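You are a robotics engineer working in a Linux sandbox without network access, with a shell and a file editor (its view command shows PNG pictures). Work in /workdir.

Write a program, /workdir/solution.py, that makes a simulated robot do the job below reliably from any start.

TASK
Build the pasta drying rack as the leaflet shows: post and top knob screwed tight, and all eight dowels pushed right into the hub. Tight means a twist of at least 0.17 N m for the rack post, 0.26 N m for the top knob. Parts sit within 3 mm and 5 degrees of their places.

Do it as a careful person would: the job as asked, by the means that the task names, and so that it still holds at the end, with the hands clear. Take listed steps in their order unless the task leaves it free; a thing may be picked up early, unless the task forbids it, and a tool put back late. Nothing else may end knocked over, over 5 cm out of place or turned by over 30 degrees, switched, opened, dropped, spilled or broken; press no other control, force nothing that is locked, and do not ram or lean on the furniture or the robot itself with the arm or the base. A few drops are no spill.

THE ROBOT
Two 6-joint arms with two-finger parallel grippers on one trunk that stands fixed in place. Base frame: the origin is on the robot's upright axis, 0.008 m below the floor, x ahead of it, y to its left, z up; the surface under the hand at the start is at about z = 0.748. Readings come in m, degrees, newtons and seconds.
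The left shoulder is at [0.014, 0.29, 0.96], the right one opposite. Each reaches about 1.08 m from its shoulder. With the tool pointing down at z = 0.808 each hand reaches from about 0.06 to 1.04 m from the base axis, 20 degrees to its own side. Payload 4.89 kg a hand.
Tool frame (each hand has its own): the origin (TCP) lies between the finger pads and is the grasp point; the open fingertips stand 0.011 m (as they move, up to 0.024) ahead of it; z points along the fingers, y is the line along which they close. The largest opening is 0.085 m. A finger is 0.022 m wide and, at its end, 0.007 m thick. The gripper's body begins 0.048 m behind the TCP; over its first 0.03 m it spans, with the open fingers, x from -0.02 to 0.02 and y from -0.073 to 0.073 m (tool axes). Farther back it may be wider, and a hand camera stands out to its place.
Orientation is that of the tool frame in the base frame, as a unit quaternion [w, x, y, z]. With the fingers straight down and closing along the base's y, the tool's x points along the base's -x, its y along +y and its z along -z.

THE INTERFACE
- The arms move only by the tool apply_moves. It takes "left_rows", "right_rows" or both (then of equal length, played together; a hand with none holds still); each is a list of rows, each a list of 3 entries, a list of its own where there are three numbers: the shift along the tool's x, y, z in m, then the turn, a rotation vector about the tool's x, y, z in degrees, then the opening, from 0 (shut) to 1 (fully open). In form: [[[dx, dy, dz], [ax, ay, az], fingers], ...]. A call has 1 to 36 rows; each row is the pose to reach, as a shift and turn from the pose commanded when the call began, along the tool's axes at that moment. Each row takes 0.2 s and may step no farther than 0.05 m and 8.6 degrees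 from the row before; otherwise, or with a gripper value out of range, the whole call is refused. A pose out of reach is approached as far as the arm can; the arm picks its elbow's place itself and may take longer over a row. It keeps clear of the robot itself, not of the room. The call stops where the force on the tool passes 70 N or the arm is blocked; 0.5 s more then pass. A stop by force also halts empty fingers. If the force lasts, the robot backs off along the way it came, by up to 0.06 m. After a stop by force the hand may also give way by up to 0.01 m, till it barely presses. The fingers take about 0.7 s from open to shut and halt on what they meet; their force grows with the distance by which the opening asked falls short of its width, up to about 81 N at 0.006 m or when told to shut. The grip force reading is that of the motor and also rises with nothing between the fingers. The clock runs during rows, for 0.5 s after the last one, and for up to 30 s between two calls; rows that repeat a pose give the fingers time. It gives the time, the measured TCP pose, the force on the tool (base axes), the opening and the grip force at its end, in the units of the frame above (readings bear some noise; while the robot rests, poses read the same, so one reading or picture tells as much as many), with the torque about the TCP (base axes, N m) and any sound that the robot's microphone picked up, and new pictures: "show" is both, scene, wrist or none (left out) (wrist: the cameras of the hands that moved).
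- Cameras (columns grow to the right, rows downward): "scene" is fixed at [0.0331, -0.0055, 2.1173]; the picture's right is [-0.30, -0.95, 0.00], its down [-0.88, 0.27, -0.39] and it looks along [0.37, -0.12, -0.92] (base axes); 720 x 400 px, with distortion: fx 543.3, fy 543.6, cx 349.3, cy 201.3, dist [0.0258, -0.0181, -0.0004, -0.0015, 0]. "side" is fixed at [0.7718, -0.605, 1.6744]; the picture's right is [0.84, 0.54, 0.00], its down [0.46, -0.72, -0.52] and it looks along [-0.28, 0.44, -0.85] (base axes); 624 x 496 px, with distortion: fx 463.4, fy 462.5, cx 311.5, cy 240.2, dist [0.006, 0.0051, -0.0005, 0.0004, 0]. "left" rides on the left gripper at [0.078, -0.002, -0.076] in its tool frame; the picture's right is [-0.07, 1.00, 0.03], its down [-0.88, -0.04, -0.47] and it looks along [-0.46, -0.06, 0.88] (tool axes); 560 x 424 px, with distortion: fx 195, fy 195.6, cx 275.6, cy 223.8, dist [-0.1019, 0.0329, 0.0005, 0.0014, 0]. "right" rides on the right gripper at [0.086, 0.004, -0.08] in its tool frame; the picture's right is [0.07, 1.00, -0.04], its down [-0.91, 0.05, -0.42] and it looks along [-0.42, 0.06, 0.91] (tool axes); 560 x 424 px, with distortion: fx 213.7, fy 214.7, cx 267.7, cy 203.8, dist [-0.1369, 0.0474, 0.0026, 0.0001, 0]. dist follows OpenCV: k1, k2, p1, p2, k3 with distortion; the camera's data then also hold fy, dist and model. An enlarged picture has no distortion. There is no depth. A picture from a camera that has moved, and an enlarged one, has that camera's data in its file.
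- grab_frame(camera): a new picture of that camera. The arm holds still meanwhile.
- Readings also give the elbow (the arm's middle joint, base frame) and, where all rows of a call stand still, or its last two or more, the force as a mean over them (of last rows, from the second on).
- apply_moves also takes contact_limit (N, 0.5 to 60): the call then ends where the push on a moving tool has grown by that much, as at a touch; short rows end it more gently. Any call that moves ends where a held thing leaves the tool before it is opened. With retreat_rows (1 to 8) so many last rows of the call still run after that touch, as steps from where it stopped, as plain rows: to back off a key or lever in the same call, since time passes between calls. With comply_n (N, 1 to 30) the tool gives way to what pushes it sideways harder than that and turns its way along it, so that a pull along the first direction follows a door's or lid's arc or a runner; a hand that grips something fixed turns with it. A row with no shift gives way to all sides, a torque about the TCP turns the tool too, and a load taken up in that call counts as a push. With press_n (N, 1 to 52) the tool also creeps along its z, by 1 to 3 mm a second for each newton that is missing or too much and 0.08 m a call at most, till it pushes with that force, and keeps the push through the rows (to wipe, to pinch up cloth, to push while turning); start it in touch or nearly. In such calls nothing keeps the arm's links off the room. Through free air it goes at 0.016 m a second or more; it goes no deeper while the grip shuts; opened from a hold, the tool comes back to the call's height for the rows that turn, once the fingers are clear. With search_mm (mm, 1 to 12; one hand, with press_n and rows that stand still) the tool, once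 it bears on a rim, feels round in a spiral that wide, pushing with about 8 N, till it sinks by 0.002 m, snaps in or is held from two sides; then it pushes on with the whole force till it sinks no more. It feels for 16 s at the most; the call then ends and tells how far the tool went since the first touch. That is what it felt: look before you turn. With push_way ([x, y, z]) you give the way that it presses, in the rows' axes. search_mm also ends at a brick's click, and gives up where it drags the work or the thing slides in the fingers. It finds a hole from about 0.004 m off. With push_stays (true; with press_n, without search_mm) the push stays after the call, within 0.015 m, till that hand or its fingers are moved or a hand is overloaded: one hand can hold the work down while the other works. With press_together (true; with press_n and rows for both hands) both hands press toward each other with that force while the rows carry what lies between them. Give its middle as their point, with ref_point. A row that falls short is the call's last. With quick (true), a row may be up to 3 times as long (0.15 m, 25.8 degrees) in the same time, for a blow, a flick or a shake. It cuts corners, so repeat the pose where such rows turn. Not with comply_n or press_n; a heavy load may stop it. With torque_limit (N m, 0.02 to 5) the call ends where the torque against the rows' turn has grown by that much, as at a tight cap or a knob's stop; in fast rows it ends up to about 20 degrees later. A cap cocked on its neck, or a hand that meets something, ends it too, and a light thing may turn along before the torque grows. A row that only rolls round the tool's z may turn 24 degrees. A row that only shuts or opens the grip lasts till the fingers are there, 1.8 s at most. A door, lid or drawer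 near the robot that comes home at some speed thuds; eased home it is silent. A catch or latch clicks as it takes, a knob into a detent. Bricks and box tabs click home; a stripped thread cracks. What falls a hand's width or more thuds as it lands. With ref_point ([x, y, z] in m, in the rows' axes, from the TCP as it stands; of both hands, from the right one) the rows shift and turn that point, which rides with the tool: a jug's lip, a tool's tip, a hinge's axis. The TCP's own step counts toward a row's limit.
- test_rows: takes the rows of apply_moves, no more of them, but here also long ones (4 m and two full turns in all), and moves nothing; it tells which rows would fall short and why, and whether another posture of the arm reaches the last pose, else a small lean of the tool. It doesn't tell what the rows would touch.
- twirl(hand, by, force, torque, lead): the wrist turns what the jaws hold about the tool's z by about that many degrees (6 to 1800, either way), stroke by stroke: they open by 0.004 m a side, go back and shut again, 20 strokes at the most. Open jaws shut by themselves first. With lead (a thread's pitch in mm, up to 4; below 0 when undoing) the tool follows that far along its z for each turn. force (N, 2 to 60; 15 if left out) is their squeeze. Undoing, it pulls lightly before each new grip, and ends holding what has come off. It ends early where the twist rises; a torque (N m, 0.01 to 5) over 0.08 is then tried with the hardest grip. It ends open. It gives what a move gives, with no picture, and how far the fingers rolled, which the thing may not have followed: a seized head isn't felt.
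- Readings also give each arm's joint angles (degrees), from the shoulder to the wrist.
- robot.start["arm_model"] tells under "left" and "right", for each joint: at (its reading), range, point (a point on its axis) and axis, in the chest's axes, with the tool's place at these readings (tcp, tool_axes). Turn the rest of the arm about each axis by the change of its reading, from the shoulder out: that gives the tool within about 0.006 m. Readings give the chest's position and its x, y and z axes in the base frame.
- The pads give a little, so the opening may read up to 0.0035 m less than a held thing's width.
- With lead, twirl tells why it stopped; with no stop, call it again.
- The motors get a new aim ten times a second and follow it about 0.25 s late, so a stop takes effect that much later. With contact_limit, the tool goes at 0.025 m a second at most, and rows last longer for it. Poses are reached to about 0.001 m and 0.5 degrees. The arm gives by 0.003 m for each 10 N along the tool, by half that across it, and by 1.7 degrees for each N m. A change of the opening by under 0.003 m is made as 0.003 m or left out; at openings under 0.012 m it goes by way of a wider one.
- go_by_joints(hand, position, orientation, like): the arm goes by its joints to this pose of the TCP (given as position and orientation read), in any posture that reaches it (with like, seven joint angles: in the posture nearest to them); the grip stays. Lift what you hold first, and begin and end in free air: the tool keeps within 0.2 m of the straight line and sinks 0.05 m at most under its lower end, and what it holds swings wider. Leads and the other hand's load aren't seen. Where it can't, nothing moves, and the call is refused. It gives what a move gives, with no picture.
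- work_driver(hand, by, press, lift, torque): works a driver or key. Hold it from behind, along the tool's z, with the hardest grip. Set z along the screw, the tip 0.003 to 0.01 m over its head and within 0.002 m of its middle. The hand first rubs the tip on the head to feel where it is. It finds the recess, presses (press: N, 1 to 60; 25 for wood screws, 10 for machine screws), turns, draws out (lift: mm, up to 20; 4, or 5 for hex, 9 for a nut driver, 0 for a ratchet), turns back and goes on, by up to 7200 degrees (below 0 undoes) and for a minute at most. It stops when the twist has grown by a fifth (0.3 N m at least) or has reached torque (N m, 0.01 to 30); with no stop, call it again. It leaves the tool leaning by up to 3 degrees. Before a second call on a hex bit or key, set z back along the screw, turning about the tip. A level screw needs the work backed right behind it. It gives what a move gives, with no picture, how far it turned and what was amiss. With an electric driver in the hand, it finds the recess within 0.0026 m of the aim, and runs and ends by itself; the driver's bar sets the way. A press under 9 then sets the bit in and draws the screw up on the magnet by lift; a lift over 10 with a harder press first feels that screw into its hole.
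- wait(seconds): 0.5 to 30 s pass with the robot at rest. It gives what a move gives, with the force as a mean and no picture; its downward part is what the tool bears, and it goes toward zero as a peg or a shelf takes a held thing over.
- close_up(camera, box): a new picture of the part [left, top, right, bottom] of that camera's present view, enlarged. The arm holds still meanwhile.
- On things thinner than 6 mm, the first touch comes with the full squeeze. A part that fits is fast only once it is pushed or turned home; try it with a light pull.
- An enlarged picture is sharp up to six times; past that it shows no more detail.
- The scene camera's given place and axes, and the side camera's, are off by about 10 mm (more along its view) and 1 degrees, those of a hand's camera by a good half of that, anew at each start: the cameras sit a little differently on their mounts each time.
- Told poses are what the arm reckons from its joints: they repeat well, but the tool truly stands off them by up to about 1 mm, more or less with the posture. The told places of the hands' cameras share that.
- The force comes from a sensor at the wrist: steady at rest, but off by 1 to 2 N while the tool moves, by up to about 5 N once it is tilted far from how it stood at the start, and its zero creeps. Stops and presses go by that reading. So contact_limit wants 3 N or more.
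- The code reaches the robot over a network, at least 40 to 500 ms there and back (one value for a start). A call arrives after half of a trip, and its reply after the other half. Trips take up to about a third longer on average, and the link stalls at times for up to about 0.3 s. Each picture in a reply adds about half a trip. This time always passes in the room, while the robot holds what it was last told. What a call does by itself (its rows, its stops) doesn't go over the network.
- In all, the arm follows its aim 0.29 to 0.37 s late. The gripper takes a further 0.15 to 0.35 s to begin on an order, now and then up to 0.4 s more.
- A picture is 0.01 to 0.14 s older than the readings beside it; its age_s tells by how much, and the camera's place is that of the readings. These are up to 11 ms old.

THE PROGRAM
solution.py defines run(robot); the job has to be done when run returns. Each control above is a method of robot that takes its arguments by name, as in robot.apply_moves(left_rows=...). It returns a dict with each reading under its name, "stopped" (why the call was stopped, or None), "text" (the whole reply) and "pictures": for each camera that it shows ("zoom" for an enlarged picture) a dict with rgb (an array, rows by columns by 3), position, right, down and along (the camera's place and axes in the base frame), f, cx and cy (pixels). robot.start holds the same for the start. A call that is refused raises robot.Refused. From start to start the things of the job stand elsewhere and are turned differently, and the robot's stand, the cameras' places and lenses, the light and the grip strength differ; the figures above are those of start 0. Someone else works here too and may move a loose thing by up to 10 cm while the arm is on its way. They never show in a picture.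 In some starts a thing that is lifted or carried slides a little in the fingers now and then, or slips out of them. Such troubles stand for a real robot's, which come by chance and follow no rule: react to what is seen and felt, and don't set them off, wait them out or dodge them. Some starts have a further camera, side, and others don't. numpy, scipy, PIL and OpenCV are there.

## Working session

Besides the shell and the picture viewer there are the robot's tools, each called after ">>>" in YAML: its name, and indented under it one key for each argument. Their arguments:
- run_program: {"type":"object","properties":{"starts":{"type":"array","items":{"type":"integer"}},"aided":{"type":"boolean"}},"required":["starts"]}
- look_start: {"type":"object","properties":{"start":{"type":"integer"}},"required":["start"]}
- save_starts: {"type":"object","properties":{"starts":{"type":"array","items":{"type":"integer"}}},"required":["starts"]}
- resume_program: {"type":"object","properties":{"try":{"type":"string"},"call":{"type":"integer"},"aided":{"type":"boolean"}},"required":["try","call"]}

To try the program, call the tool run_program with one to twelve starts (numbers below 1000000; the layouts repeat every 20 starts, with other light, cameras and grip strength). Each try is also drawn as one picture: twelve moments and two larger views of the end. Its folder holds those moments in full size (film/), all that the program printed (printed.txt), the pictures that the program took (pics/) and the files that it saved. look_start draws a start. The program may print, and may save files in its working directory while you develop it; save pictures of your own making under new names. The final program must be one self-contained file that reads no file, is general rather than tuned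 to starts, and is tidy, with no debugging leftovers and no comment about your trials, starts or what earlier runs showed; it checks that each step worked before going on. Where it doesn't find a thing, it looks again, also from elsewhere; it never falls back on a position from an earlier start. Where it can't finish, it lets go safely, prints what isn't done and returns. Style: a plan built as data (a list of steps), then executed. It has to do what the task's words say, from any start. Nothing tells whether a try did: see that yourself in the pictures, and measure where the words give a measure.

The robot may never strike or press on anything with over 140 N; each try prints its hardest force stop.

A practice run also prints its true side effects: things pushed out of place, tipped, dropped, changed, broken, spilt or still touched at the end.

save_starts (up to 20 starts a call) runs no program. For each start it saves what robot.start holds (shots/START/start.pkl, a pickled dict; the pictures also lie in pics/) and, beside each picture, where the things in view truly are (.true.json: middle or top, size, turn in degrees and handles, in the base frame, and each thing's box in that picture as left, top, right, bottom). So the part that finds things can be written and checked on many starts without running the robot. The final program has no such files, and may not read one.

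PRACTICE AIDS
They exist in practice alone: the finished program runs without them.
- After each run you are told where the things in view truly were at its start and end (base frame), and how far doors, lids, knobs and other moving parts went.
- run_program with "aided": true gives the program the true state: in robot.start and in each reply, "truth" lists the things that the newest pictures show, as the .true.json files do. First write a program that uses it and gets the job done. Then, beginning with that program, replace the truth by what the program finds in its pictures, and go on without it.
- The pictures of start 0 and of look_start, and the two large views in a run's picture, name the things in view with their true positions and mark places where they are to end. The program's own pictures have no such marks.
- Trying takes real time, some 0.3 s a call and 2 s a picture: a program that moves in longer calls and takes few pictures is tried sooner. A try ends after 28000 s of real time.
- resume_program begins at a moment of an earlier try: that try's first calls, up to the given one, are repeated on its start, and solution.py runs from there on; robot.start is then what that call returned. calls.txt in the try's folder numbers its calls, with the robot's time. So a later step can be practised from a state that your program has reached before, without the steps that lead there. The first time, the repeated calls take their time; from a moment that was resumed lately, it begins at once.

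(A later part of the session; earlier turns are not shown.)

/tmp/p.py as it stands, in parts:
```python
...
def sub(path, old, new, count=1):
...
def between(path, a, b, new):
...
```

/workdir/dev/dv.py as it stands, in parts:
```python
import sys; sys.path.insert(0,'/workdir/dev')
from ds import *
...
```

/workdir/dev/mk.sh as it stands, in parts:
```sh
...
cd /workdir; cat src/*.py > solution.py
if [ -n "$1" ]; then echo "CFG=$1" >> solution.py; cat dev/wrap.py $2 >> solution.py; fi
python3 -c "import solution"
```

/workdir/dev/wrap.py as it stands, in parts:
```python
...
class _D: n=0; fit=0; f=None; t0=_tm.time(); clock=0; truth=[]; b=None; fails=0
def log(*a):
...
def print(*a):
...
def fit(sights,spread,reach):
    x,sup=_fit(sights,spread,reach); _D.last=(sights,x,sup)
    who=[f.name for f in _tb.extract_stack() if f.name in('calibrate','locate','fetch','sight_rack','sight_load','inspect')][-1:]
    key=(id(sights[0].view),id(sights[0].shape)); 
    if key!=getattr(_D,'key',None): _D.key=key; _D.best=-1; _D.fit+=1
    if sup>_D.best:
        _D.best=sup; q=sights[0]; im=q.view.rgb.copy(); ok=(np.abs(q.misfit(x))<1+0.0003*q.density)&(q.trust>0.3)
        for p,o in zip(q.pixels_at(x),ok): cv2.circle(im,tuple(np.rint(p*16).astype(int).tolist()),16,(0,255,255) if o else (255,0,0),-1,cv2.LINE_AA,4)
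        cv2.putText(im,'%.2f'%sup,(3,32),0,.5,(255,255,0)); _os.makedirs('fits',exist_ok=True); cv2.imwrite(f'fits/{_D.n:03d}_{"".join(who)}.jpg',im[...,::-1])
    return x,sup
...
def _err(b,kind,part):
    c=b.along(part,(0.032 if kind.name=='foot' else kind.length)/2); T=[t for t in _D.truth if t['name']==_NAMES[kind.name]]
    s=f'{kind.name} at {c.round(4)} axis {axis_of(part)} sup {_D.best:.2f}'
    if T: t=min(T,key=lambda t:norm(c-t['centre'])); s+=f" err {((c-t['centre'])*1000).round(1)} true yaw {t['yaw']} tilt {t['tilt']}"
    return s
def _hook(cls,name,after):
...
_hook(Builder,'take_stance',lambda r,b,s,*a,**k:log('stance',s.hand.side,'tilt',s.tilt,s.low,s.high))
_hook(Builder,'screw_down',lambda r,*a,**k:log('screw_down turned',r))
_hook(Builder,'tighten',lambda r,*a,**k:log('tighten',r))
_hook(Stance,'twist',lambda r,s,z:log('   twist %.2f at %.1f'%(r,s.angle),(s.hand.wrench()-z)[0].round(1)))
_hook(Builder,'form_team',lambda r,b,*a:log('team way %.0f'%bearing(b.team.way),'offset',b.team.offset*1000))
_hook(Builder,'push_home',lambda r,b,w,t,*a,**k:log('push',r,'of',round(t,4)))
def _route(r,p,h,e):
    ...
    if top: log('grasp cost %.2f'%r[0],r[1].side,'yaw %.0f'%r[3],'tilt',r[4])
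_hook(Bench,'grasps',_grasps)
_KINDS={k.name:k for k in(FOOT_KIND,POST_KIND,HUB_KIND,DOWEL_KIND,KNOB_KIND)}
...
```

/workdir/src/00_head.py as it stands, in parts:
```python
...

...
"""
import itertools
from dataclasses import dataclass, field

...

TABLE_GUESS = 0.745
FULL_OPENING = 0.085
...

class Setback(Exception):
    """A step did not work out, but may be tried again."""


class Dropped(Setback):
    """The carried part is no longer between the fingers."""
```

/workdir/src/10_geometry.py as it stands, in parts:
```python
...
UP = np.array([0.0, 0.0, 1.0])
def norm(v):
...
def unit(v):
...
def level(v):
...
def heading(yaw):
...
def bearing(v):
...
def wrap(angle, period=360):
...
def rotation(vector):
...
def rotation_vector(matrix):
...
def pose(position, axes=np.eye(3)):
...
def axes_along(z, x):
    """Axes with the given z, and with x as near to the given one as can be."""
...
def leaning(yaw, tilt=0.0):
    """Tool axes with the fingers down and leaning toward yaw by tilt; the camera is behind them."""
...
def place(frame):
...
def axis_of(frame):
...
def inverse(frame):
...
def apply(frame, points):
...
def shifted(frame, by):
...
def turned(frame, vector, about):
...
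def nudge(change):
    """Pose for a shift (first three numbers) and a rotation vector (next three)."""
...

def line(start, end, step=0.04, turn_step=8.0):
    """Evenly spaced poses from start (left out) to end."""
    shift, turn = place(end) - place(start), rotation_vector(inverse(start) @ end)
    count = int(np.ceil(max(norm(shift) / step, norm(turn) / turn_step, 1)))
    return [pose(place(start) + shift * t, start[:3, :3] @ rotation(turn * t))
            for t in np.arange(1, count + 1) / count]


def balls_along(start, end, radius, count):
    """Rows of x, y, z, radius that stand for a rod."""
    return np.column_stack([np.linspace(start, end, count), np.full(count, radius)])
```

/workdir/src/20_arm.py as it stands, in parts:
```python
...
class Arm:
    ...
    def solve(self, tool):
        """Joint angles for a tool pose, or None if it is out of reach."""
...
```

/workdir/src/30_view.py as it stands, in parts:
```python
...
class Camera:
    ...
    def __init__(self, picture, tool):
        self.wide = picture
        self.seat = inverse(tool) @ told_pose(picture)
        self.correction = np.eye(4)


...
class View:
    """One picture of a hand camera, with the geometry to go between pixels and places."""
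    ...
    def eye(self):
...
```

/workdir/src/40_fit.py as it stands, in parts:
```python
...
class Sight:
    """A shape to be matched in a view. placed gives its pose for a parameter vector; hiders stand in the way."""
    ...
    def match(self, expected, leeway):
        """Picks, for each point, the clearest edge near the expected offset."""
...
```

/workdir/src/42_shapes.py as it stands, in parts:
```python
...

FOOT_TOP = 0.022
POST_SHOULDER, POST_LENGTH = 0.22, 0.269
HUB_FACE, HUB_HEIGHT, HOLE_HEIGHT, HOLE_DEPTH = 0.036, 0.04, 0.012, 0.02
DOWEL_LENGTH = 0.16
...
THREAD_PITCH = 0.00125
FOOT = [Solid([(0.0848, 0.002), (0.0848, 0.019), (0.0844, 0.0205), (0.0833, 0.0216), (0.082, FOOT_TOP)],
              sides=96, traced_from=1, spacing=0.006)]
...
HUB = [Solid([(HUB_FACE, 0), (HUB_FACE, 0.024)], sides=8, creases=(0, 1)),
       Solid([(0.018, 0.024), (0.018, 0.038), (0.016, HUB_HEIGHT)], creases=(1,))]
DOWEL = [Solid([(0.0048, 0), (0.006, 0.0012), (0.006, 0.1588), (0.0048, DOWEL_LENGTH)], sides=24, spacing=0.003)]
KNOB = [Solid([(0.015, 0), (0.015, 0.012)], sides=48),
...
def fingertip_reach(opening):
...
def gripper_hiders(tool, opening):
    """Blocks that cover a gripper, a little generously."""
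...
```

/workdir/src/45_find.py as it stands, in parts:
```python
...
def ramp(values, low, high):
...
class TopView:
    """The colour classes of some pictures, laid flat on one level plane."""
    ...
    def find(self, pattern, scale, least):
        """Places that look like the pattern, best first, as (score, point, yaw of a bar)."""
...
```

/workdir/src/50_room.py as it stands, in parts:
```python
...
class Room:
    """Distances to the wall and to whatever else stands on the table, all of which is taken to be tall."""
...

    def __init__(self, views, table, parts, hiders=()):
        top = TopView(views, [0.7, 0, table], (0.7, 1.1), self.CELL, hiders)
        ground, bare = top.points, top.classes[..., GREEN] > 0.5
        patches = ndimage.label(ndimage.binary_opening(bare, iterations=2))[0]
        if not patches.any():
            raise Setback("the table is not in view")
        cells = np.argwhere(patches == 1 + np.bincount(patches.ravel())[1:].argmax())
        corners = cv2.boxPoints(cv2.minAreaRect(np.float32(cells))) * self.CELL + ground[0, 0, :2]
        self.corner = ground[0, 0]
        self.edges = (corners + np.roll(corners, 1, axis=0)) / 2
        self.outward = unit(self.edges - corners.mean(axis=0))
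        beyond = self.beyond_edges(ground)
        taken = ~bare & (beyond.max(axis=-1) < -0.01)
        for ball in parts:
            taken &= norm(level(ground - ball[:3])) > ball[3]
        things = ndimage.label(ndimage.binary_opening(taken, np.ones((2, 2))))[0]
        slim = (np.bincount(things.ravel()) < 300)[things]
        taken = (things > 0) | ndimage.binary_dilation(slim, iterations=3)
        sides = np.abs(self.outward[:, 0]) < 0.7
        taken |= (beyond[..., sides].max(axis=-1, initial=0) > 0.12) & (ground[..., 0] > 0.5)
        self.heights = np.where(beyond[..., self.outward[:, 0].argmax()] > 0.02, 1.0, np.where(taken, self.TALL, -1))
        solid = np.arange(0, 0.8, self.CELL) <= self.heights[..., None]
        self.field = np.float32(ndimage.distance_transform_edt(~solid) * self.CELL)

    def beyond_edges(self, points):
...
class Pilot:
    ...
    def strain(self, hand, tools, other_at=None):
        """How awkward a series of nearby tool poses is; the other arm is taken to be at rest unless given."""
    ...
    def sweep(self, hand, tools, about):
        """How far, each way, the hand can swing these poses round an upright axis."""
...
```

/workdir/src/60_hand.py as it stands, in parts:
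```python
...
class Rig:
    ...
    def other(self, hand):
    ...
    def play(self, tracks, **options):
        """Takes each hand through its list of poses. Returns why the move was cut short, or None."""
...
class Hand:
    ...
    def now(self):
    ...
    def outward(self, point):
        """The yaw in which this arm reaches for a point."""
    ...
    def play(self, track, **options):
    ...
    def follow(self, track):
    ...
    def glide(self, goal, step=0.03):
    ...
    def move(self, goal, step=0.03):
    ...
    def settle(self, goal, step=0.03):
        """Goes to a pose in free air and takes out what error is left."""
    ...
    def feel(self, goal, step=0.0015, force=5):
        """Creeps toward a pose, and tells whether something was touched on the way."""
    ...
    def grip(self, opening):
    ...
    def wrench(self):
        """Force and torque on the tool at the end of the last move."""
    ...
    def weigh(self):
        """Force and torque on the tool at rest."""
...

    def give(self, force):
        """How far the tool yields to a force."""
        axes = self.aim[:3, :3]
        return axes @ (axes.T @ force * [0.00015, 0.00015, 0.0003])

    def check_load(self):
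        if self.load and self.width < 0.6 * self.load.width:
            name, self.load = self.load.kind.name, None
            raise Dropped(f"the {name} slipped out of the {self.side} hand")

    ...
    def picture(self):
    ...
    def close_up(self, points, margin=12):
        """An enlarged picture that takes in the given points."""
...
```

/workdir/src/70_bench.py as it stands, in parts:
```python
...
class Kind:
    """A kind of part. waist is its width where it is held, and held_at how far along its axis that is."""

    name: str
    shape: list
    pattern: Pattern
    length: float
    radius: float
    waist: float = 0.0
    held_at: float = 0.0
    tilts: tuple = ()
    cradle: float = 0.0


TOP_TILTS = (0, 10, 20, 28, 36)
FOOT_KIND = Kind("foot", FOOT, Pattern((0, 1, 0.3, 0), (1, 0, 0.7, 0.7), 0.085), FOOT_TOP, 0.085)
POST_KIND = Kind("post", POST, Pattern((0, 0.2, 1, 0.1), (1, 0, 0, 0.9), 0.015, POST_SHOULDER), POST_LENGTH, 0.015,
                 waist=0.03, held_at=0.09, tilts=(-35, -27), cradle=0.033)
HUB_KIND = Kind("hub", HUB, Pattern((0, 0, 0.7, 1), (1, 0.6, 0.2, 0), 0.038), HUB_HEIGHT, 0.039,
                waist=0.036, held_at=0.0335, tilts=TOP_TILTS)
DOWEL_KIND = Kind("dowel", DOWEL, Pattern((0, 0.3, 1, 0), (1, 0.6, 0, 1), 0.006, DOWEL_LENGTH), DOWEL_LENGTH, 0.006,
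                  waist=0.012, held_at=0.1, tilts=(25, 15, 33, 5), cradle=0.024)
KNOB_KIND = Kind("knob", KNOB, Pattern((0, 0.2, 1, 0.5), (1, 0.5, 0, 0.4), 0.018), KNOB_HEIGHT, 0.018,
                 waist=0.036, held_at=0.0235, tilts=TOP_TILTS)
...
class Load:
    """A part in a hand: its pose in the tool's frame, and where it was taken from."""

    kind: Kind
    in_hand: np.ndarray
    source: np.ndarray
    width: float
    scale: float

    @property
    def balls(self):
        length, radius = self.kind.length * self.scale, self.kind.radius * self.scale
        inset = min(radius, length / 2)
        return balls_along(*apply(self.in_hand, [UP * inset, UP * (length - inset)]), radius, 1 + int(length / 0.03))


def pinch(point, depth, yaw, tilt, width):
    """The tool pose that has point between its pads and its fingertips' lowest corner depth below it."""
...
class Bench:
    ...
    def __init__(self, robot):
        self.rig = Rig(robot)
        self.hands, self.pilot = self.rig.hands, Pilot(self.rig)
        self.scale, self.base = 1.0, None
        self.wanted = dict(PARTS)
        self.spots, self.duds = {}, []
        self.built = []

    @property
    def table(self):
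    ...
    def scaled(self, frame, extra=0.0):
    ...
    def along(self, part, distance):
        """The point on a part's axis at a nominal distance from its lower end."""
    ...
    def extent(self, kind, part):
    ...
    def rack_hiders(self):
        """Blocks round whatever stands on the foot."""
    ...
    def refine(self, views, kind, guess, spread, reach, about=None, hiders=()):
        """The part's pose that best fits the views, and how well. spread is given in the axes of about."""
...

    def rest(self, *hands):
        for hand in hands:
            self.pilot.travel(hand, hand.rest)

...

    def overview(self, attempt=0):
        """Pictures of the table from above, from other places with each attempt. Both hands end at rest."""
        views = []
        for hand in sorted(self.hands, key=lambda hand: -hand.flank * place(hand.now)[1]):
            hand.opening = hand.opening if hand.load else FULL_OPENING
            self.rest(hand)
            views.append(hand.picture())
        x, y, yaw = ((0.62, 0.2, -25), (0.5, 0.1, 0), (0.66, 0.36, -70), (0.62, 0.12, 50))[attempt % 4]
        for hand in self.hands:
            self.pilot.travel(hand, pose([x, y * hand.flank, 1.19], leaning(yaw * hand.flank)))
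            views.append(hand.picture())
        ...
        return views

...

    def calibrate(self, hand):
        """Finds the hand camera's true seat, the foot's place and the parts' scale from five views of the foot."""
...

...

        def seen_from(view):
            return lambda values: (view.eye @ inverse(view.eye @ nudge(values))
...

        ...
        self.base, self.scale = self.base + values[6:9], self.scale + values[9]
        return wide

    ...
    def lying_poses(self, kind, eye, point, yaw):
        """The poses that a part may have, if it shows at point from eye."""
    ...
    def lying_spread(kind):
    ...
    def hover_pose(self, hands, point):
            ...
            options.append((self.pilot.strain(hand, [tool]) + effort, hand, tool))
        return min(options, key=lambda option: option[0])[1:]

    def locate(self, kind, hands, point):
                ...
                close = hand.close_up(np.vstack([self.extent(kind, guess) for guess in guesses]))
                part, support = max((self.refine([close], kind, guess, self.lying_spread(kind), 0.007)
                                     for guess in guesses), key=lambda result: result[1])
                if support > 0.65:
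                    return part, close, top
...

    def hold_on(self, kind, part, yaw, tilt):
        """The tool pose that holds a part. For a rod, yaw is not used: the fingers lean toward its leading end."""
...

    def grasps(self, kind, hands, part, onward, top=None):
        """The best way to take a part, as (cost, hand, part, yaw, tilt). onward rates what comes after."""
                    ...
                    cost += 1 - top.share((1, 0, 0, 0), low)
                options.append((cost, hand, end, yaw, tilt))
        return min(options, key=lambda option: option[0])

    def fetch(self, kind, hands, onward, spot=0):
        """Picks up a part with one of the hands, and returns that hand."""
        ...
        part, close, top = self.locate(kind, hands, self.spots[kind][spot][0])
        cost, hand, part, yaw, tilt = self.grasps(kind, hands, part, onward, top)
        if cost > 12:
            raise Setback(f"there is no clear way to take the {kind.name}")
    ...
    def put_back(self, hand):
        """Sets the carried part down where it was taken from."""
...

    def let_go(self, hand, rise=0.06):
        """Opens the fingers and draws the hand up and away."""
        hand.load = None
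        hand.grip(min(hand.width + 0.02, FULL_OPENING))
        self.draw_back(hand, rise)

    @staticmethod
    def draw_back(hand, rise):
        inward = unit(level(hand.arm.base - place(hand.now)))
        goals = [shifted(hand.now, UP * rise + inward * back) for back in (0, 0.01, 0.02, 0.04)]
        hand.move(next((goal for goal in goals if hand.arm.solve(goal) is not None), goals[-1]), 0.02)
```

```bash
cd /workdir && git init -q 2>/dev/null; git add src dev >/dev/null 2>&1; git -c user.name=me -c user.email=me@x commit -qm "first full" ; rm src/80_job.py
cat > src/75_rack.py <<'EOF'

# ---------------------------------------------------------------- the growing rack

@dataclass
class Stance:
    """A hand on something that turns about the rack's axis. It may swing tool from low to high degrees."""

    hand: Hand
    tilt: float
    tool: np.ndarray
    about: np.ndarray
    low: float
    high: float
    angle: float = 0.0

    def at(self, angle):
        return turned(self.tool, UP * angle, self.about)

    def recentre(self, point):
        self.tool, self.about = shifted(self.tool, point - self.about), point

    def swing_to(self, angle, rate=22, lead=0.0, **options):
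        """Swings by rate degrees a row, sinking by lead each clockwise turn. Tells whether it was stopped."""
        rate = min(rate, 22 if abs(axis_of(self.tool)[2]) > 0.9999999 else 8)
        angles = np.linspace(self.angle, angle, 2 + int(abs(angle - self.angle) / rate))[1:]
        stopped = self.hand.play([shifted(self.at(a), UP * lead * (a - self.angle) / 360) for a in angles], **options)
        if stopped:
            reached = bearing(self.hand.now[:3, 1]) - bearing(self.tool[:3, 1])
            angle = (self.angle + angle) / 2 + wrap(reached - (self.angle + angle) / 2)
        self.recentre(self.about + UP * lead * (angle - self.angle) / 360)
        self.angle = angle
        return bool(stopped)

    def regrip(self, width, angle):
        """Lets go, swings to angle and grips again. Returns the wrench on the free hand there."""
        hand = self.hand
        if hand.opening < width + 0.01:
            hand.grip(width + 0.014)
        if norm(rotation_vector(inverse(hand.aim) @ self.at(self.angle))) > 1e-6:
            hand.glide(self.at(self.angle))
        self.swing_to(angle)
        zero = (hand.wrench() + hand.weigh()) / 2
        hand.grip(0)
        if abs(hand.width - width) > 0.004:
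            raise Setback("the part to be turned is not between the fingers")
        return zero

    def twist(self, zero):
        """The torque with which the work resists a clockwise turn."""
        force, torque = self.hand.wrench() - zero
        return (torque + np.cross(place(self.hand.now) - self.about, force))[2]


class Rack(Bench):
    """Keeps track of what stands on the foot, and sets and screws parts on top of it."""

    def __init__(self, robot):
        super().__init__(robot)
        self.hub_yaw, self.filled = 0.0, set()
        self.turned_by = {POST_KIND: 0.0, KNOB_KIND: 0.0}

    def on_axis(self, height):
        return self.base + UP * height * self.scale

    def seat_of(self, kind):
        """Where a part sits in the finished rack."""
        height = {FOOT_KIND: 0, POST_KIND: FOOT_TOP, HUB_KIND: FOOT_TOP + POST_SHOULDER,
                  KNOB_KIND: FOOT_TOP + POST_SHOULDER + HUB_HEIGHT}[kind]
        return pose(self.on_axis(height), rotation(UP * self.hub_yaw * (kind is HUB_KIND)))

    def dowel_seat(self, hub, hole, out=0.0):
        """The pose of a dowel in one of the hub's holes, drawn back by out."""
        way = heading(45 * hole)
        bottom = (way * (HUB_FACE - HOLE_DEPTH) + UP * HOLE_HEIGHT) * self.scale
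        return hub @ pose(bottom + way * out, axes_along(way, UP))

    def note_fitted(self, kind):
        self.wanted[kind] -= 1
        self.outline_rack()

    def outline_rack(self):
        balls = [np.empty((0, 4))]
        hub = self.along(self.seat_of(HUB_KIND), HOLE_HEIGHT)
        if not self.wanted[POST_KIND]:
            top = self.along(self.seat_of(KNOB_KIND), 0 if self.wanted[KNOB_KIND] else 0.025)
            balls.append(balls_along(self.on_axis(0.04), top, 0.018, 12))
        if not self.wanted[HUB_KIND]:
            balls.append([[*hub, 0.038 * self.scale]])
        for hole in self.filled:
            way = heading(self.hub_yaw + 45 * hole) * self.scale
            balls.append(balls_along(hub + way * 0.05, hub + way * 0.17, 0.013, 7))
        self.pilot.rack = np.vstack(balls)

    def sight_rack(self, hand, kind, hiders=(), rise=0.0):
        """Measures a fitted part with this hand's camera, and takes the rack's axis from it."""
        guess = shifted(self.seat_of(kind), UP * rise)
        points = self.extent(kind, guess)
        view = hand.close_up(points[points[:, 2] > points[:, 2].max() - 0.07])
        hiders = [*hiders, *((DOWEL, self.scaled(self.dowel_seat(self.seat_of(HUB_KIND), hole))) for hole in self.filled)]
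        lean, spins = (1.0, (0, -15, 15)) if kind is HUB_KIND else (0.05, (0,))
        guesses = [guess @ nudge([0, 0, 0, 0, 0, spin]) for spin in spins]
        part, support = self.best_fit([view], kind, guesses, [0.005, 0.005, 0.002, lean, lean, 8], 0.012, 0.7,
                                      about=pose(self.along(guess, kind.length - 0.02)), hiders=hiders)
        if support < 0.55:
            raise Setback(f"the {kind.name} is not seen where the rack should stand")
        self.base = level(self.along(part, kind.length - 0.02)) + UP * self.table
        if kind is HUB_KIND:
            self.hub_yaw = bearing(part[:3, 0])
        self.outline_rack()
        return part

    # -- setting a part on top

    @staticmethod
    def upright_over(in_hand, point, yaw):
        """The tool pose, coming from yaw, that holds a part upright with its lower end at point."""
        spine = axis_of(in_hand)
        carried = pose(place(in_hand), axes_along(spine, np.cross([0, 1, 0], spine)))
        return pose(point, rotation(UP * yaw)) @ inverse(carried)

    def placing(self, kind, hand, in_hand):
        """The best way to bring a carried part over the rack, as (cost, yaw, tool pose to look from)."""
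        tip = self.on_axis(FOOT_STUD if kind is POST_KIND else FOOT_TOP + POST_LENGTH)
        options = []
        for turn in range(-90, 91, 15):
            yaw = hand.outward(tip) + turn
            over = self.upright_over(in_hand, tip + UP * 0.025, yaw)
            seated = self.upright_over(in_hand, place(self.seat_of(kind)), yaw)
            for away in (180,) if kind is POST_KIND else (-90, 90):
                look = shifted(over, heading(yaw + away) * 0.075)
                cost = self.pilot.strain(hand, [look, over, seated, shifted(seated, UP * 0.05)])
                options.append((cost + 0.002 * abs(turn - 30 * (kind is KNOB_KIND)), yaw, look))
        return cheapest(options)

    def bring(self, kind):
        """Fetches a part for the top of the rack with the hand, and in the grip, that suit it best."""
        def onward(hand, in_hand):
            cost = self.placing(kind, hand, in_hand)[0]
            if kind is KNOB_KIND and cost < np.inf:
                tool = self.upright_over(in_hand, self.on_axis(FOOT_TOP + POST_LENGTH), hand.outward(self.base))
                cost += 60 / (10 + np.ptp(self.pilot.sweep(hand, [tool], self.base)))
            return cost

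        return self.fetch(kind, self.hands, onward)

    def lower_on(self, hand, under, tip, sinks):
        """Lines the carried part up with the part under it, and lowers it until it rests sinks below that part's tip."""
        kind, sinks = hand.load.kind, sinks * self.scale
        for attempt in range(3):
            cost, yaw, look = self.placing(kind, hand, hand.load.in_hand)
            if cost > TOO_AWKWARD:
                raise Setback(f"the {kind.name} cannot be brought over the rack as it is held")
            if attempt:
                hand.move(look)
            else:
                self.pilot.travel(hand, look)
            carried = self.sight_load(hand)
            top = self.along(self.sight_rack(hand, under, [(kind.shape, self.scaled(carried))]), tip)
            touching = self.upright_over(hand.load.in_hand, top, yaw)
            seated = place(touching)[2] - sinks
            hand.move(shifted(touching, UP * 0.02))
            hand.settle(shifted(touching, UP * 0.005))
            touched = hand.feel(shifted(touching, -UP * (sinks + 0.012)))
            if touched and place(hand.now)[2] > seated + 0.003:
                hand.play([hand.aim] * 2, press_n=9, search_mm=4, push_way=(-hand.aim[2, :3]).tolist())
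                hand.aim = hand.now
            if touched and -0.005 < place(hand.now)[2] - seated < 0.003:
                return
            hand.move(shifted(hand.aim, UP * (place(touching)[2] + 0.025 - place(hand.aim)[2])), 0.005)
        raise Setback(f"the {kind.name} does not go onto the {under.name}")

    # -- turning things about the rack's axis

    def take_stance(self, stance, kind, rise=0.0):
        """Comes down with open fingers round a fitted part, after a look at it."""
        hand, expected = stance.hand, self.along(self.seat_of(kind), kind.length - 0.02) + UP * rise
        hand.opening = FULL_OPENING
        self.pilot.travel(hand, shifted(stance.tool, UP * kind.headroom))
        part = self.sight_rack(hand, kind, rise=rise)
        stance.recentre(stance.about + self.along(part, kind.length - 0.02) - expected)
        hand.opening = kind.waist * self.scale + 0.016
        hand.settle(stance.tool, 0.012)

    def turning_stance(self, kind, holding):
        """The stance that turns a part in the fewest strokes. holding(yaw, tilt) gives the tool pose on the part."""
        options = []
        for hand, tilt in itertools.product(self.hands, TOP_TILTS):
            tool = holding(hand.outward(self.base), tilt)
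            if self.pilot.strain(hand, [tool, shifted(tool, UP * kind.headroom)]) < np.inf:
                about = level(self.base) + UP * place(tool)[2]
                stance = Stance(hand, tilt, tool, about, *self.pilot.sweep(hand, [tool], about))
                stroke = min(stance.high - stance.low, 300) * (2 if tilt == 0 else 1)
                if stroke >= 40:
                    options.append((3 * tilt + 100 * norm(place(hand.now) - about) - stroke, stance))
        if not options:
            raise Setback(f"neither hand can turn the {kind.name}")
        return cheapest(options)[1]

    def screw_down(self, stance, thread):
        """Turns clockwise until the thread resists: in whole strokes at first, in short steps near its end."""
        kind, width = thread.kind, thread.kind.waist * self.scale
        zero, give_up = None, max(self.turned_by[kind], thread.free_turn) + 900
        while self.turned_by[kind] < give_up:
            if zero is None or stance.angle <= stance.low:
                zero = stance.regrip(width, stance.high)
            turn = min(max(thread.free_turn - self.turned_by[kind], 20), stance.angle - stance.low)
            if stance.swing_to(stance.angle - turn, lead=THREAD_PITCH * self.scale):
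                raise Setback(f"the hand was stopped while turning the {kind.name}")
            self.turned_by[kind] += turn
            if stance.twist(zero) > SNUG:
                stance.hand.weigh()
                if stance.twist(zero) > 0.7 * SNUG:
                    return
        raise Setback(f"the {kind.name}'s thread does not come to an end")

    def tighten(self, stance, thread, press):
        """Twists in small steps, pressing down so that the foot stays put. Returns the torque that was held."""
        hand, width = stance.hand, thread.kind.waist * self.scale
        zero = stance.regrip(width, np.clip(20, stance.low + 40, stance.high))
        torques = [0.0, 0.0]
        for _ in range(8):
            stance.angle -= np.clip((thread.aimed * 1.1 - torques[-1]) * thread.windup, 1, 5)
            hand.follow([shifted(stance.at(stance.angle), -UP * press * ARM_GIVE)] * 3)
            torques.append(stance.twist(zero))
            if np.mean(torques[-2:]) > thread.aimed:
                break
        hand.glide(stance.at(stance.angle), 0.003)
        hand.grip(width + 0.014)
        return np.convolve(torques, [0.5, 0.5]).max()

    def screw_tight(self, thread, holding):
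        """Screws a part that stands on its thread down and tight. holding(part, yaw, tilt) gives the tool pose."""
        kind = thread.kind
        proud = max(thread.free_turn + 200 - self.turned_by[kind], 0) / 360 * THREAD_PITCH * self.scale
        stance = self.turning_stance(kind, functools.partial(holding, shifted(self.seat_of(kind), UP * proud)))
        self.rest(self.rig.other(stance.hand))
        self.take_stance(stance, kind, proud)
        for press, margin in ((14, 1.6), (28, 1.5), (4, 1.35), (14, 1.15)):
            self.screw_down(stance, thread)
            if self.tighten(stance, thread, press) > margin * thread.needed:
                self.let_go(stance.hand, kind.headroom)
                return
        raise Setback(f"the {kind.name} does not come tight")

EOF
cat > src/80_dowels.py <<'EOF'

# ---------------------------------------------------------------- the dowels

@dataclass
class Team:
    """One hand holds the hub while the other pushes dowels along way.

    offset leads from a place as the holder's camera sees it to the same place as the pusher's does.
    """

    holder: Stance
    pusher: Hand
    way: np.ndarray
    offset: np.ndarray = None


@dataclass
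class Push:
    """What was felt in a push: how far it went, the force at which the dowel slid, and whether it hit bottom."""

    gone: float = 0.0
    sliding: float = 0.0
    home: bool = False


class Doweller(Rack):
    """Pushes dowels into the hub with both hands."""

    def __init__(self, robot):
        super().__init__(robot)
        self.team = None
        self.started = None
        self.friction = 0.0

    def choose_dowel(self):
        """The pusher and the spot to take the next dowel from. Those that the rack will overhang come first."""
        options = []
        for (number, (point, yaw)), hand in itertools.product(enumerate(self.spots[DOWEL_KIND]), self.hands):
            part = self.lying_poses(DOWEL_KIND, point + UP, point, yaw)[0]
            cost = 0.1 * self.best_grasp(DOWEL_KIND, [hand], part, lambda *_: 0)[0] + 10 * norm(point - self.base)
            cost += 8 * ramp(hand.flank * (self.base[1] - point[1]), 0, 0.15)
            options.append((cost + 3 * bool(self.team and self.team.pusher is not hand), hand, number))
        if not options or cheapest(options)[0] == np.inf:
            raise Setback("no loose dowel is in view and in reach")
        return cheapest(options)[1:]

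    def facing_seat(self, way, out):
        """The pose of a dowel that is pushed into the hub along way, drawn back by out."""
        return self.dowel_seat(pose(place(self.seat_of(HUB_KIND)), rotation(UP * bearing(-way))), 0, out)

    def plan_team(self, pusher):
        """Finds a way to push such that the other hand can hold the collar with its fingers in line with it."""
        holder, hub = self.rig.other(pusher), self.seat_of(HUB_KIND)
        options = []
        for turn, side, tilt in itertools.product(range(-70, 71, 10), (-90, 90), TOP_TILTS):
            yaw = pusher.outward(self.base) + turn
            hold = self.hold_on(HUB_KIND, hub, yaw + side, tilt)
            cost = self.pilot.strain(holder, [hold, shifted(hold, UP * HUB_KIND.headroom)])
            if cost < np.inf:
                near, far = (self.hold_on(DOWEL_KIND, self.facing_seat(heading(yaw), out), 0, DOWEL_KIND.tilts[0])
                             for out in (0, 0.05))
                cost += self.pilot.strain(pusher, [near, far, shifted(far, UP * 0.05)], holder.arm.solve(hold))
                cost += 0.008 * tilt + 0.001 * abs(turn) + 0.002 * abs(wrap(yaw + side - holder.outward(self.base)))
                options.append((cost, yaw, hold, tilt))
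        teams = []
        for cost, yaw, hold, tilt in sorted(options, key=lambda option: option[0])[:12]:
            stance = Stance(holder, tilt, hold, place(hub), *self.pilot.sweep(holder, [hold], self.base))
            if cost < TOO_AWKWARD and stance.high - stance.low >= 30:
                teams.append((cost + 30 / min(stance.high - stance.low, 120), Team(stance, pusher, heading(yaw))))
        if not teams:
            raise Setback("the hands cannot both reach the hub")
        return cheapest(teams)[1]

    def form_team(self, pusher):
        """Puts the other hand on the hub's collar, and lets both cameras agree on where the hub is."""
        if self.team and self.team.pusher is pusher:
            return
        self.release_hub()
        team = self.plan_team(pusher)
        holder = team.holder.hand
        self.rest(pusher)
        self.take_stance(team.holder, HUB_KIND)
        holder.grip(0)
        if abs(holder.width - HUB_KIND.waist * self.scale) > 0.004:
            raise Setback("the fingers did not close on the hub")
        pusher.opening = FULL_OPENING
        tool = self.hold_on(DOWEL_KIND, self.facing_seat(team.way, 0.035), 0, DOWEL_KIND.tilts[0])
        self.pilot.travel(pusher, shifted(tool, UP * 0.045))
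        seen = self.sight_rack(pusher, HUB_KIND, gripper_hiders(holder.now, holder.width))
        team.offset = self.along(seen, HOLE_HEIGHT) - self.along(self.sight_rack(holder, HUB_KIND), HOLE_HEIGHT)
        if norm(team.offset) > 0.005:
            raise Setback("the two cameras disagree about the hub")
        self.team = team

    def release_hub(self):
        if self.team:
            team, self.team = self.team, None
            self.let_go(team.holder.hand, HUB_KIND.headroom)

    def present(self, holes):
        """Turns the hub until the nearest of these holes faces the pusher. Returns that hole."""
        stance = self.team.holder

        def missing(hole):
            return wrap(bearing(-self.team.way) - self.hub_yaw - 45 * hole)

        def within_sweep(angle):
            return np.clip(angle, stance.low, stance.high)

        def carry_to(angle):
            before = stance.angle
            stopped = abs(angle - before) > 0.3 and stance.swing_to(angle, 8, torque_limit=0.6)
            self.hub_yaw += stance.angle - before
            if stopped:
                raise Setback("the hub does not turn freely")

        self.rest(self.team.pusher)
        hole = min(holes, key=lambda hole: abs(missing(hole)))
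        for _ in range(10):
            if abs(stance.angle + missing(hole)) > 5:
                carry_to(within_sweep(stance.angle + missing(hole) + within_sweep(-missing(hole))))
                stance.regrip(HUB_KIND.waist * self.scale, within_sweep(-missing(hole)))
                continue
            carry_to(stance.angle + missing(hole))
            self.sight_rack(stance.hand, HUB_KIND)
            if abs(missing(hole)) < 2:
                return hole
        raise Setback("the hub does not follow the fingers")

    @staticmethod
    def carrying_to(seat, in_hand):
        """The tool pose that holds a dowel at seat."""
        return seat @ inverse(pose(place(in_hand), axes_along(axis_of(in_hand), -UP)))

    def pushing_strain(self, hand, in_hand):
        tools = [self.carrying_to(self.facing_seat(self.team.way, out), in_hand) for out in (0, 0.06)]
        return self.pilot.strain(hand, tools + [shifted(tools[1], UP * 0.04)], self.team.holder.hand.angles)

    def line_up(self, hub, hole):
        """Brings the carried dowel in line with a hole, a little way off, as both hands' cameras see it."""
        hand, holder, offset = self.team.pusher, self.team.holder.hand, self.team.offset
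        ready = self.dowel_seat(hub, hole, HOLE_DEPTH * self.scale + 0.02)
        for _ in range(4):
            if self.pushing_strain(hand, hand.load.in_hand) > TOO_AWKWARD:
                break
            hand.move(self.carrying_to(ready, hand.load.in_hand), 0.015)
            witness = holder.close_up([self.along(ready, -0.015) - offset, self.along(ready, 0.07) - offset])
            witness.told = shifted(witness.told, offset)
            error = inverse(ready) @ self.sight_load(hand, [witness], [(HUB, self.scaled(hub))])
            if norm(place(error)) < 0.003 and norm(axis_of(error)[:2]) < 0.03:
                return
        raise Setback("the dowel cannot be lined up with its hole")

    def push(self, way, travel, entry=0.0, sliding=0.0):
        """Pushes along way until the dowel stalls after about travel, while the holder keeps the hub where it is.

        It gives up if the dowel sticks before it has gone as far as entry.
        """
        hands = hand, holder = self.team.pusher, self.team.holder.hand
        zero = hand.weigh()[0]
        hub = self.along(self.seat_of(HUB_KIND), HOLE_HEIGHT)
        aims, starts = (hand.aim, holder.aim), (hand.now, holder.now)
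        bending = np.cross(hub - place(hand.now), way) * WRIST_GIVE
        push, brace, shift = Push(sliding=sliding), holder.aim, np.zeros(3)
        drift = force = stiff = 0.0
        while not push.home and force < (16 if push.gone < entry else MOST_PUSH) and push.gone < travel + 0.004:
            closing = 0.005 if 8 < force < 24 and push.gone > entry else 0.003 if force < 50 else 0.002
            shift = shift + way * (closing * (1 - 0.45 * stiff) - drift)
            brace = shifted(starts[1] @ inverse(holder.now) @ brace, -way * 0.45 * stiff * closing)
            goal = shifted(turned(aims[0], bending * force, place(aims[0])), shift)
            if self.rig.play({hand: [goal] * 3, holder: [brace] * 3}):
                break
            felt = hand.wrench()[0] - zero
            advance, drift = ((apply(one.now @ inverse(start), hub) - hub) @ way for one, start in zip(hands, starts))
            before, push.gone, force = push.gone, advance - drift, -felt @ way
            stiff = np.clip(1 - (push.gone - before) / closing, 0, 1) * (force > 3)
            if stiff < 0.6 and push.gone < travel - 0.001:
                push.sliding = max(push.sliding, force)
            push.home = push.gone > travel - 0.002 and stiff > 0.7 and force > min(push.sliding + 9, MOST_PUSH - 2)
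            across = felt + way * force
            shift = shift + unit(across) * np.clip(norm(across) - 1, 0, 4) * 0.7 * ARM_GIVE
        eased = shifted(aims[0], shift + way * (push.gone - shift @ way)), aims[1]
        self.rig.play({one: line(one.aim, goal, fewest=4) for one, goal in zip(hands, eased)})
        return push

    def insert_dowel(self):
        """Fetches a dowel and pushes it into the next hole, as far as the grip on it allows."""
        hand, spot = self.choose_dowel()
        self.form_team(hand)
        free = [hole for hole in range(8) if hole not in self.filled]
        crosswise = [hole for hole in free if all((hole - other) % 2 == 0 for other in self.filled)]
        hole = self.present(crosswise or free)
        load = self.fetch(DOWEL_KIND, [hand], self.pushing_strain, spot).load
        depth = HOLE_DEPTH * self.scale
        outside = self.dowel_seat(self.seat_of(HUB_KIND), hole, depth + 0.04)
        self.pilot.travel(hand, shifted(self.carrying_to(outside, load.in_hand), UP * 0.04))
        for up, aside in ((0, 0), (0.001, 0), (-0.001, 0), (0, 0.001), (0, -0.001)):
            hub = shifted(self.sight_rack(self.team.holder.hand, HUB_KIND), self.team.offset)
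            self.line_up(hub, hole)
            seat = self.dowel_seat(hub, hole)
            hand.settle(self.carrying_to(seat @ pose([up, aside, depth + 0.004]), load.in_hand), 0.008)
            travel = place(inverse(seat) @ hand.now @ load.in_hand)[2]
            self.started, load.engaged = hole, True
            push = self.push(-axis_of(seat), travel, travel - depth + 0.0045)
            self.sight_load(hand, hiders=[(HUB, self.scaled(hub))])
            proud = place(inverse(seat) @ hand.now @ load.in_hand)[2]
            if proud < depth - 0.0045:
                self.friction = push.sliding if proud < 0.003 else 0.0
                self.filled.add(hole)
                if push.home and proud < 0.002:
                    self.finish_dowel()
                self.let_go(hand, 0.05)
                return
            hand.glide(shifted(hand.aim, axis_of(seat) * 0.015), 0.004)
            self.started, load.engaged = None, False
        raise Setback("the dowel does not find its hole")

    def press_dowel(self):
        """Pushes the dowel that was started, on its outer end, with shut fingers."""
        hole = self.started
        self.filled.add(hole)
        self.outline_rack()
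        self.form_team(self.team.pusher if self.team else self.hands[0])
        hand, holder = self.team.pusher, self.team.holder.hand
        if heading(self.hub_yaw + 45 * hole) @ self.team.way > -0.997:
            self.present([hole])
        hub = self.sight_rack(holder, HUB_KIND)
        guess = self.dowel_seat(hub, hole, 0.006)
        view = holder.close_up(self.extent(DOWEL_KIND, guess))
        dowel, support = self.best_fit([view], DOWEL_KIND, [guess], [0.001, 0.001, 0.004, 2, 2, 0.01], 0.008,
                                       about=guess, hiders=[(HUB, self.scaled(hub))] + gripper_hiders(hand.now, hand.width))
        if support < 0.5:
            self.started = None
            self.filled.remove(hole)
            raise Setback("the dowel did not stay in its hole")
        way, gap = -axis_of(dowel), HOLE_DEPTH * self.scale + 0.002
        end = place(self.dowel_seat(hub, hole)) - way * (DOWEL_LENGTH * self.scale + gap) + self.team.offset
        options = []
        for tilt, below in ((0, 0.008), (12, 0.002), (25, 0.002)):
            tool = pose(end - UP * below, leaning(bearing(way), tilt)) @ pose([0.011, 0, -fingertip_reach(0)])
            options.append((self.pilot.strain(hand, [tool, shifted(tool, UP * 0.05)], holder.angles) + 0.03 * tilt, tool))
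        tool = cheapest(options)[1]
        hand.opening = 0
        self.pilot.travel(hand, shifted(tool, UP * 0.05))
        hand.settle(tool, 0.01)
        push = self.push(way, gap + (place(tool) - place(hand.now)) @ way, sliding=self.friction)
        hand.move(shifted(hand.aim, -way * 0.015))
        self.draw_back(hand, 0.05)
        if not push.home:
            raise Setback("the dowel does not go home")
        self.finish_dowel()

    def finish_dowel(self):
        self.started = None
        self.note_fitted(DOWEL_KIND)

EOF
cat > src/90_plan.py <<'EOF'

# ---------------------------------------------------------------- the steps of the leaflet

@dataclass(frozen=True)
class Thread:
    """A screwed joint: degrees that it surely turns freely, torques needed and aimed at, degrees for each N m."""

    kind: Kind
    free_turn: float
    needed: float
    aimed: float
    windup: float


POST_THREAD = Thread(POST_KIND, free_turn=1150, needed=0.17, aimed=0.42, windup=8)
KNOB_THREAD = Thread(KNOB_KIND, free_turn=1700, needed=0.26, aimed=0.65, windup=25)


class Builder(Doweller):
    """Each step checks its own result and raises Setback if it has to be tried again."""

    def survey(self):
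        views = self.overview()
        self.find_foot(views)
        self.map_room(views)
        for hand in self.hands:
            if not hand.camera.calibrated:
                views += self.calibrate(hand)
        self.map_room(views)

    def set_post(self):
        hand = self.bring(POST_KIND)
        self.lower_on(hand, FOOT_KIND, FOOT_STUD, 0.0055)
        hand.load = None
        self.note_fitted(POST_KIND)
        hand.grip(hand.width + 0.03)
        hand.play(line(hand.aim, hand.aim @ pose(-UP * 0.08), 0.02))

    def screw_post(self):
        def holding(post, yaw, tilt):
            return pinch(self.along(post, POST_SHOULDER - 0.003), 0.011, yaw, tilt, POST_KIND.waist * self.scale)

        self.screw_tight(POST_THREAD, holding)

    def set_hub(self):
        hand = self.bring(HUB_KIND)
        self.lower_on(hand, POST_KIND, POST_LENGTH, POST_LENGTH - POST_SHOULDER)
        self.hub_yaw = bearing((hand.now @ hand.load.in_hand)[:3, 0])
        self.note_fitted(HUB_KIND)
        self.let_go(hand, HUB_KIND.headroom)

    def fit_dowel(self):
        if self.started is None:
            self.insert_dowel()
        if self.started is not None:
            self.press_dowel()

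    def set_knob(self):
        """Sets the knob on the post's stud, turns it, and pulls lightly to feel that the thread has caught."""
        hand = self.bring(KNOB_KIND)
        self.lower_on(hand, HUB_KIND, POST_LENGTH - POST_SHOULDER, 0.0015)
        about = place(hand.now @ hand.load.in_hand)
        stance = Stance(hand, 0, shifted(hand.aim, -UP * 0.001), about, *self.pilot.sweep(hand, [hand.aim], about))
        stance.swing_to(max(stance.low, -170), 8, THREAD_PITCH * self.scale)
        hand.glide(shifted(hand.aim, UP * 0.001))
        zero = hand.weigh()[0]
        hand.glide(shifted(hand.aim, UP * 0.003), 0.001)
        pull = (zero - hand.weigh()[0])[2]
        hand.glide(shifted(hand.aim, -UP * 0.003), 0.001)
        if pull < 2:
            raise Setback("the knob has not caught the thread")
        self.turned_by[KNOB_KIND] = -stance.angle
        self.note_fitted(KNOB_KIND)
        self.let_go(hand, KNOB_KIND.headroom)

    def screw_knob(self):
        self.screw_tight(KNOB_THREAD, functools.partial(self.hold_on, KNOB_KIND))

    def clear_hands(self):
        self.rest(*self.hands)

    def free_hands(self):
        """Lets go of the rack, and puts a part that is still carried back on the table."""
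        self.team = None
        for hand in sorted(self.hands, key=lambda hand: not hand.load):
            if hand.load and not hand.load.engaged and not hand.feel(self.raised(hand, 0.06), 0.004, 8):
                self.put_back(hand)
            elif norm(place(hand.now) - place(hand.rest)) > 0.02:
                self.let_go(hand, POST_KIND.headroom)
            self.rest(hand)

    def recover(self):
        self.free_hands()
        if all(hand.camera.calibrated for hand in self.hands):
            views = self.overview()
            self.find_foot(views)
            self.outline_rack()
            self.find_parts(views)


# ---------------------------------------------------------------- the plan

PLAN = [
    ("find the parts", Builder.survey),
    ("stand the post on the foot's stud", Builder.set_post),
    ("screw the post tight", Builder.screw_post),
    ("slide the hub onto the post", Builder.set_hub),
    *[(f"push dowel {number} into the hub", Builder.fit_dowel) for number in range(1, 9)],
    ("let go of the hub", Builder.release_hub),
    ("start the top knob on its thread", Builder.set_knob),
    ("screw the top knob tight", Builder.screw_knob),
    ("take the hands away", Builder.clear_hands),
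]
ATTEMPTS = 6


def succeeds(robot, name, *actions):
    try:
        for action in actions:
            action()
    except (Setback, robot.Refused) as trouble:
        print(f"Trying to {name}: {trouble}")
        return False
    return True


def run(robot):
    builder = Builder(robot)
    for number, (name, step) in enumerate(PLAN):
        action = functools.partial(step, builder)
        tries = [[action]] + [[builder.recover, action]] * (ATTEMPTS - 1)
        if not any(succeeds(robot, name, *actions) for actions in tries):
            any(succeeds(robot, "let go", builder.free_hands) for _ in range(3))
            print("Not done: " + "; ".join(name for name, _ in PLAN[number:]))
            return
    print("The rack is built.")
EOF
cat > /tmp/e.py <<'EOF'
import sys; sys.path.insert(0,'/workdir/dev')
from p import *
sub('src/00_head.py','import itertools\n','import functools\nimport itertools\n')
between('src/00_head.py','TABLE_GUESS','\n\nclass Setback','''TABLE_GUESS = 0.745     # height of the table until it is measured
FULL_OPENING = 0.085
MAX_ROWS = 36
ARM_GIVE = 0.0004       # metres for each newton
WRIST_GIVE = 1.7        # degrees for each N m
MOST_PUSH = 60          # newtons on a dowel
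SNUG = 0.11             # N m at which a thread is taken to have run down
TOO_AWKWARD = 12        # strain beyond which a posture is not used
''')
between('src/00_head.py','\n\nclass Dropped',None,'\n')
G='src/10_geometry.py'
sub(G,'def line(start, end, step=0.04, turn_step=8.0):','def line(start, end, step=0.04, fewest=1):')
sub(G,'norm(turn) / turn_step, 1)','norm(turn) / 8, fewest)')
sub(G,'def balls_along(','''def cheapest(options):
    """The option whose first entry, its cost, is lowest."""
    return min(options, key=lambda option: option[0])


def balls_along(''')
S='src/42_shapes.py'
sub(S,'FOOT_TOP = 0.022\n','FOOT_TOP, FOOT_STUD = 0.022, 0.032\n')
sub(S,'sides=24, spacing=0.003','sides=40, spacing=0.004')
H='src/60_hand.py'
between(H,'    def give(','    def check_load','')
sub(H,'''    def check_load(self):
        if self.load and self.width < 0.6 * self.load.width:
            name, self.load = self.load.kind.name, None
            raise Dropped(''','''    def check_load(self):
        if self.load and self.width < 0.6 * self.load.width:
            name, self.load = self.load.kind.name, None
            raise Setback(''')
V='src/30_view.py'
sub(V,'''        self.correction = np.eye(4)
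''','''        self.correction, self.calibrated = np.eye(4), False
''')
B='src/70_bench.py'
sub(B,'''    """A kind of part. waist is its width where it is held, and held_at how far along its axis that is."""
''','''    """A kind of part.

    waist is its width where it is held, held_at how far along its axis that is, cradle the height at which a rod
    lies ready, and headroom how far a hand has to rise from the fitted part to be clear of the rack.
    """
''')
sub(B,'''    cradle: float = 0.0
''','''    cradle: float = 0.0
    headroom: float = 0.055
''')
sub(B,'tilts=(-35, -27), cradle=0.033)','tilts=(-35, -27), cradle=0.033, headroom=0.09)')
sub(B,'''    """A part in a hand: its pose in the tool's frame, and where it was taken from."""''','''    """A part in a hand: its pose in the tool's frame, where it was taken from, and whether it is in the rack yet."""''')
sub(B,'''    scale: float

''','''    scale: float
    engaged: bool = False

''')
sub(B,'''        self.built = []
''','''        self.overviews = 0
''')
sub(B,'''    def rest(self, *hands):''','''    def best_fit(self, views, kind, guesses, spread, reach, enough=0.9, **options):
        """Refines guess after guess until one fits well enough. A rod is then also tried slid along its length."""
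        def search(best, guesses, reach, enough):
            for guess in guesses:
                if best[1] > enough:
                    break
                result = self.refine(views, kind, guess, spread, reach, **options)
                best = result if result[1] > best[1] + 0.02 else best
            return best

        best = search((guesses[0], 0.0), guesses, reach, enough)
        if kind.cradle and best[1] > 0.35:
            slid = [best[0] @ pose(UP * 0.005 * steps * way) for steps in range(1, 6) for way in (1, -1)]
            best = search(best, slid, 0.003, 0.96)
        return best

    def sight_load(self, hand, witnesses=(), hiders=()):
        """Measures how the carried part sits in the fingers, in the hand's own view and in those of witnesses."""
        load, kind, tool = hand.load, hand.load.kind, hand.now
        points = np.vstack([self.extent(kind, tool @ load.in_hand), place(tool)])
        views = [hand.close_up(points[points[:, 2] < place(tool)[2] + 0.02]), *witnesses]
        about = tool @ pose([0, 0, 0.012])
        hiders = [*hiders, *gripper_hiders(tool, hand.width) * bool(witnesses)]
        spread = [0.006, 0.0005, 0.006, 0.3, 6, 0.3] if kind.cradle else [0.004, 0.0005, 0.004, 0.7, 3, 0.7]
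        guesses = [turned(tool @ load.in_hand, tool[:3, 1] * pitch, place(about)) for pitch in (0, -6, 6, -13, 13, -21, 21)]
        if kind is HUB_KIND:
            guesses = [guess @ nudge([0, 0, 0, 0, 0, spin]) for guess in guesses for spin in (0, -15, 15)]
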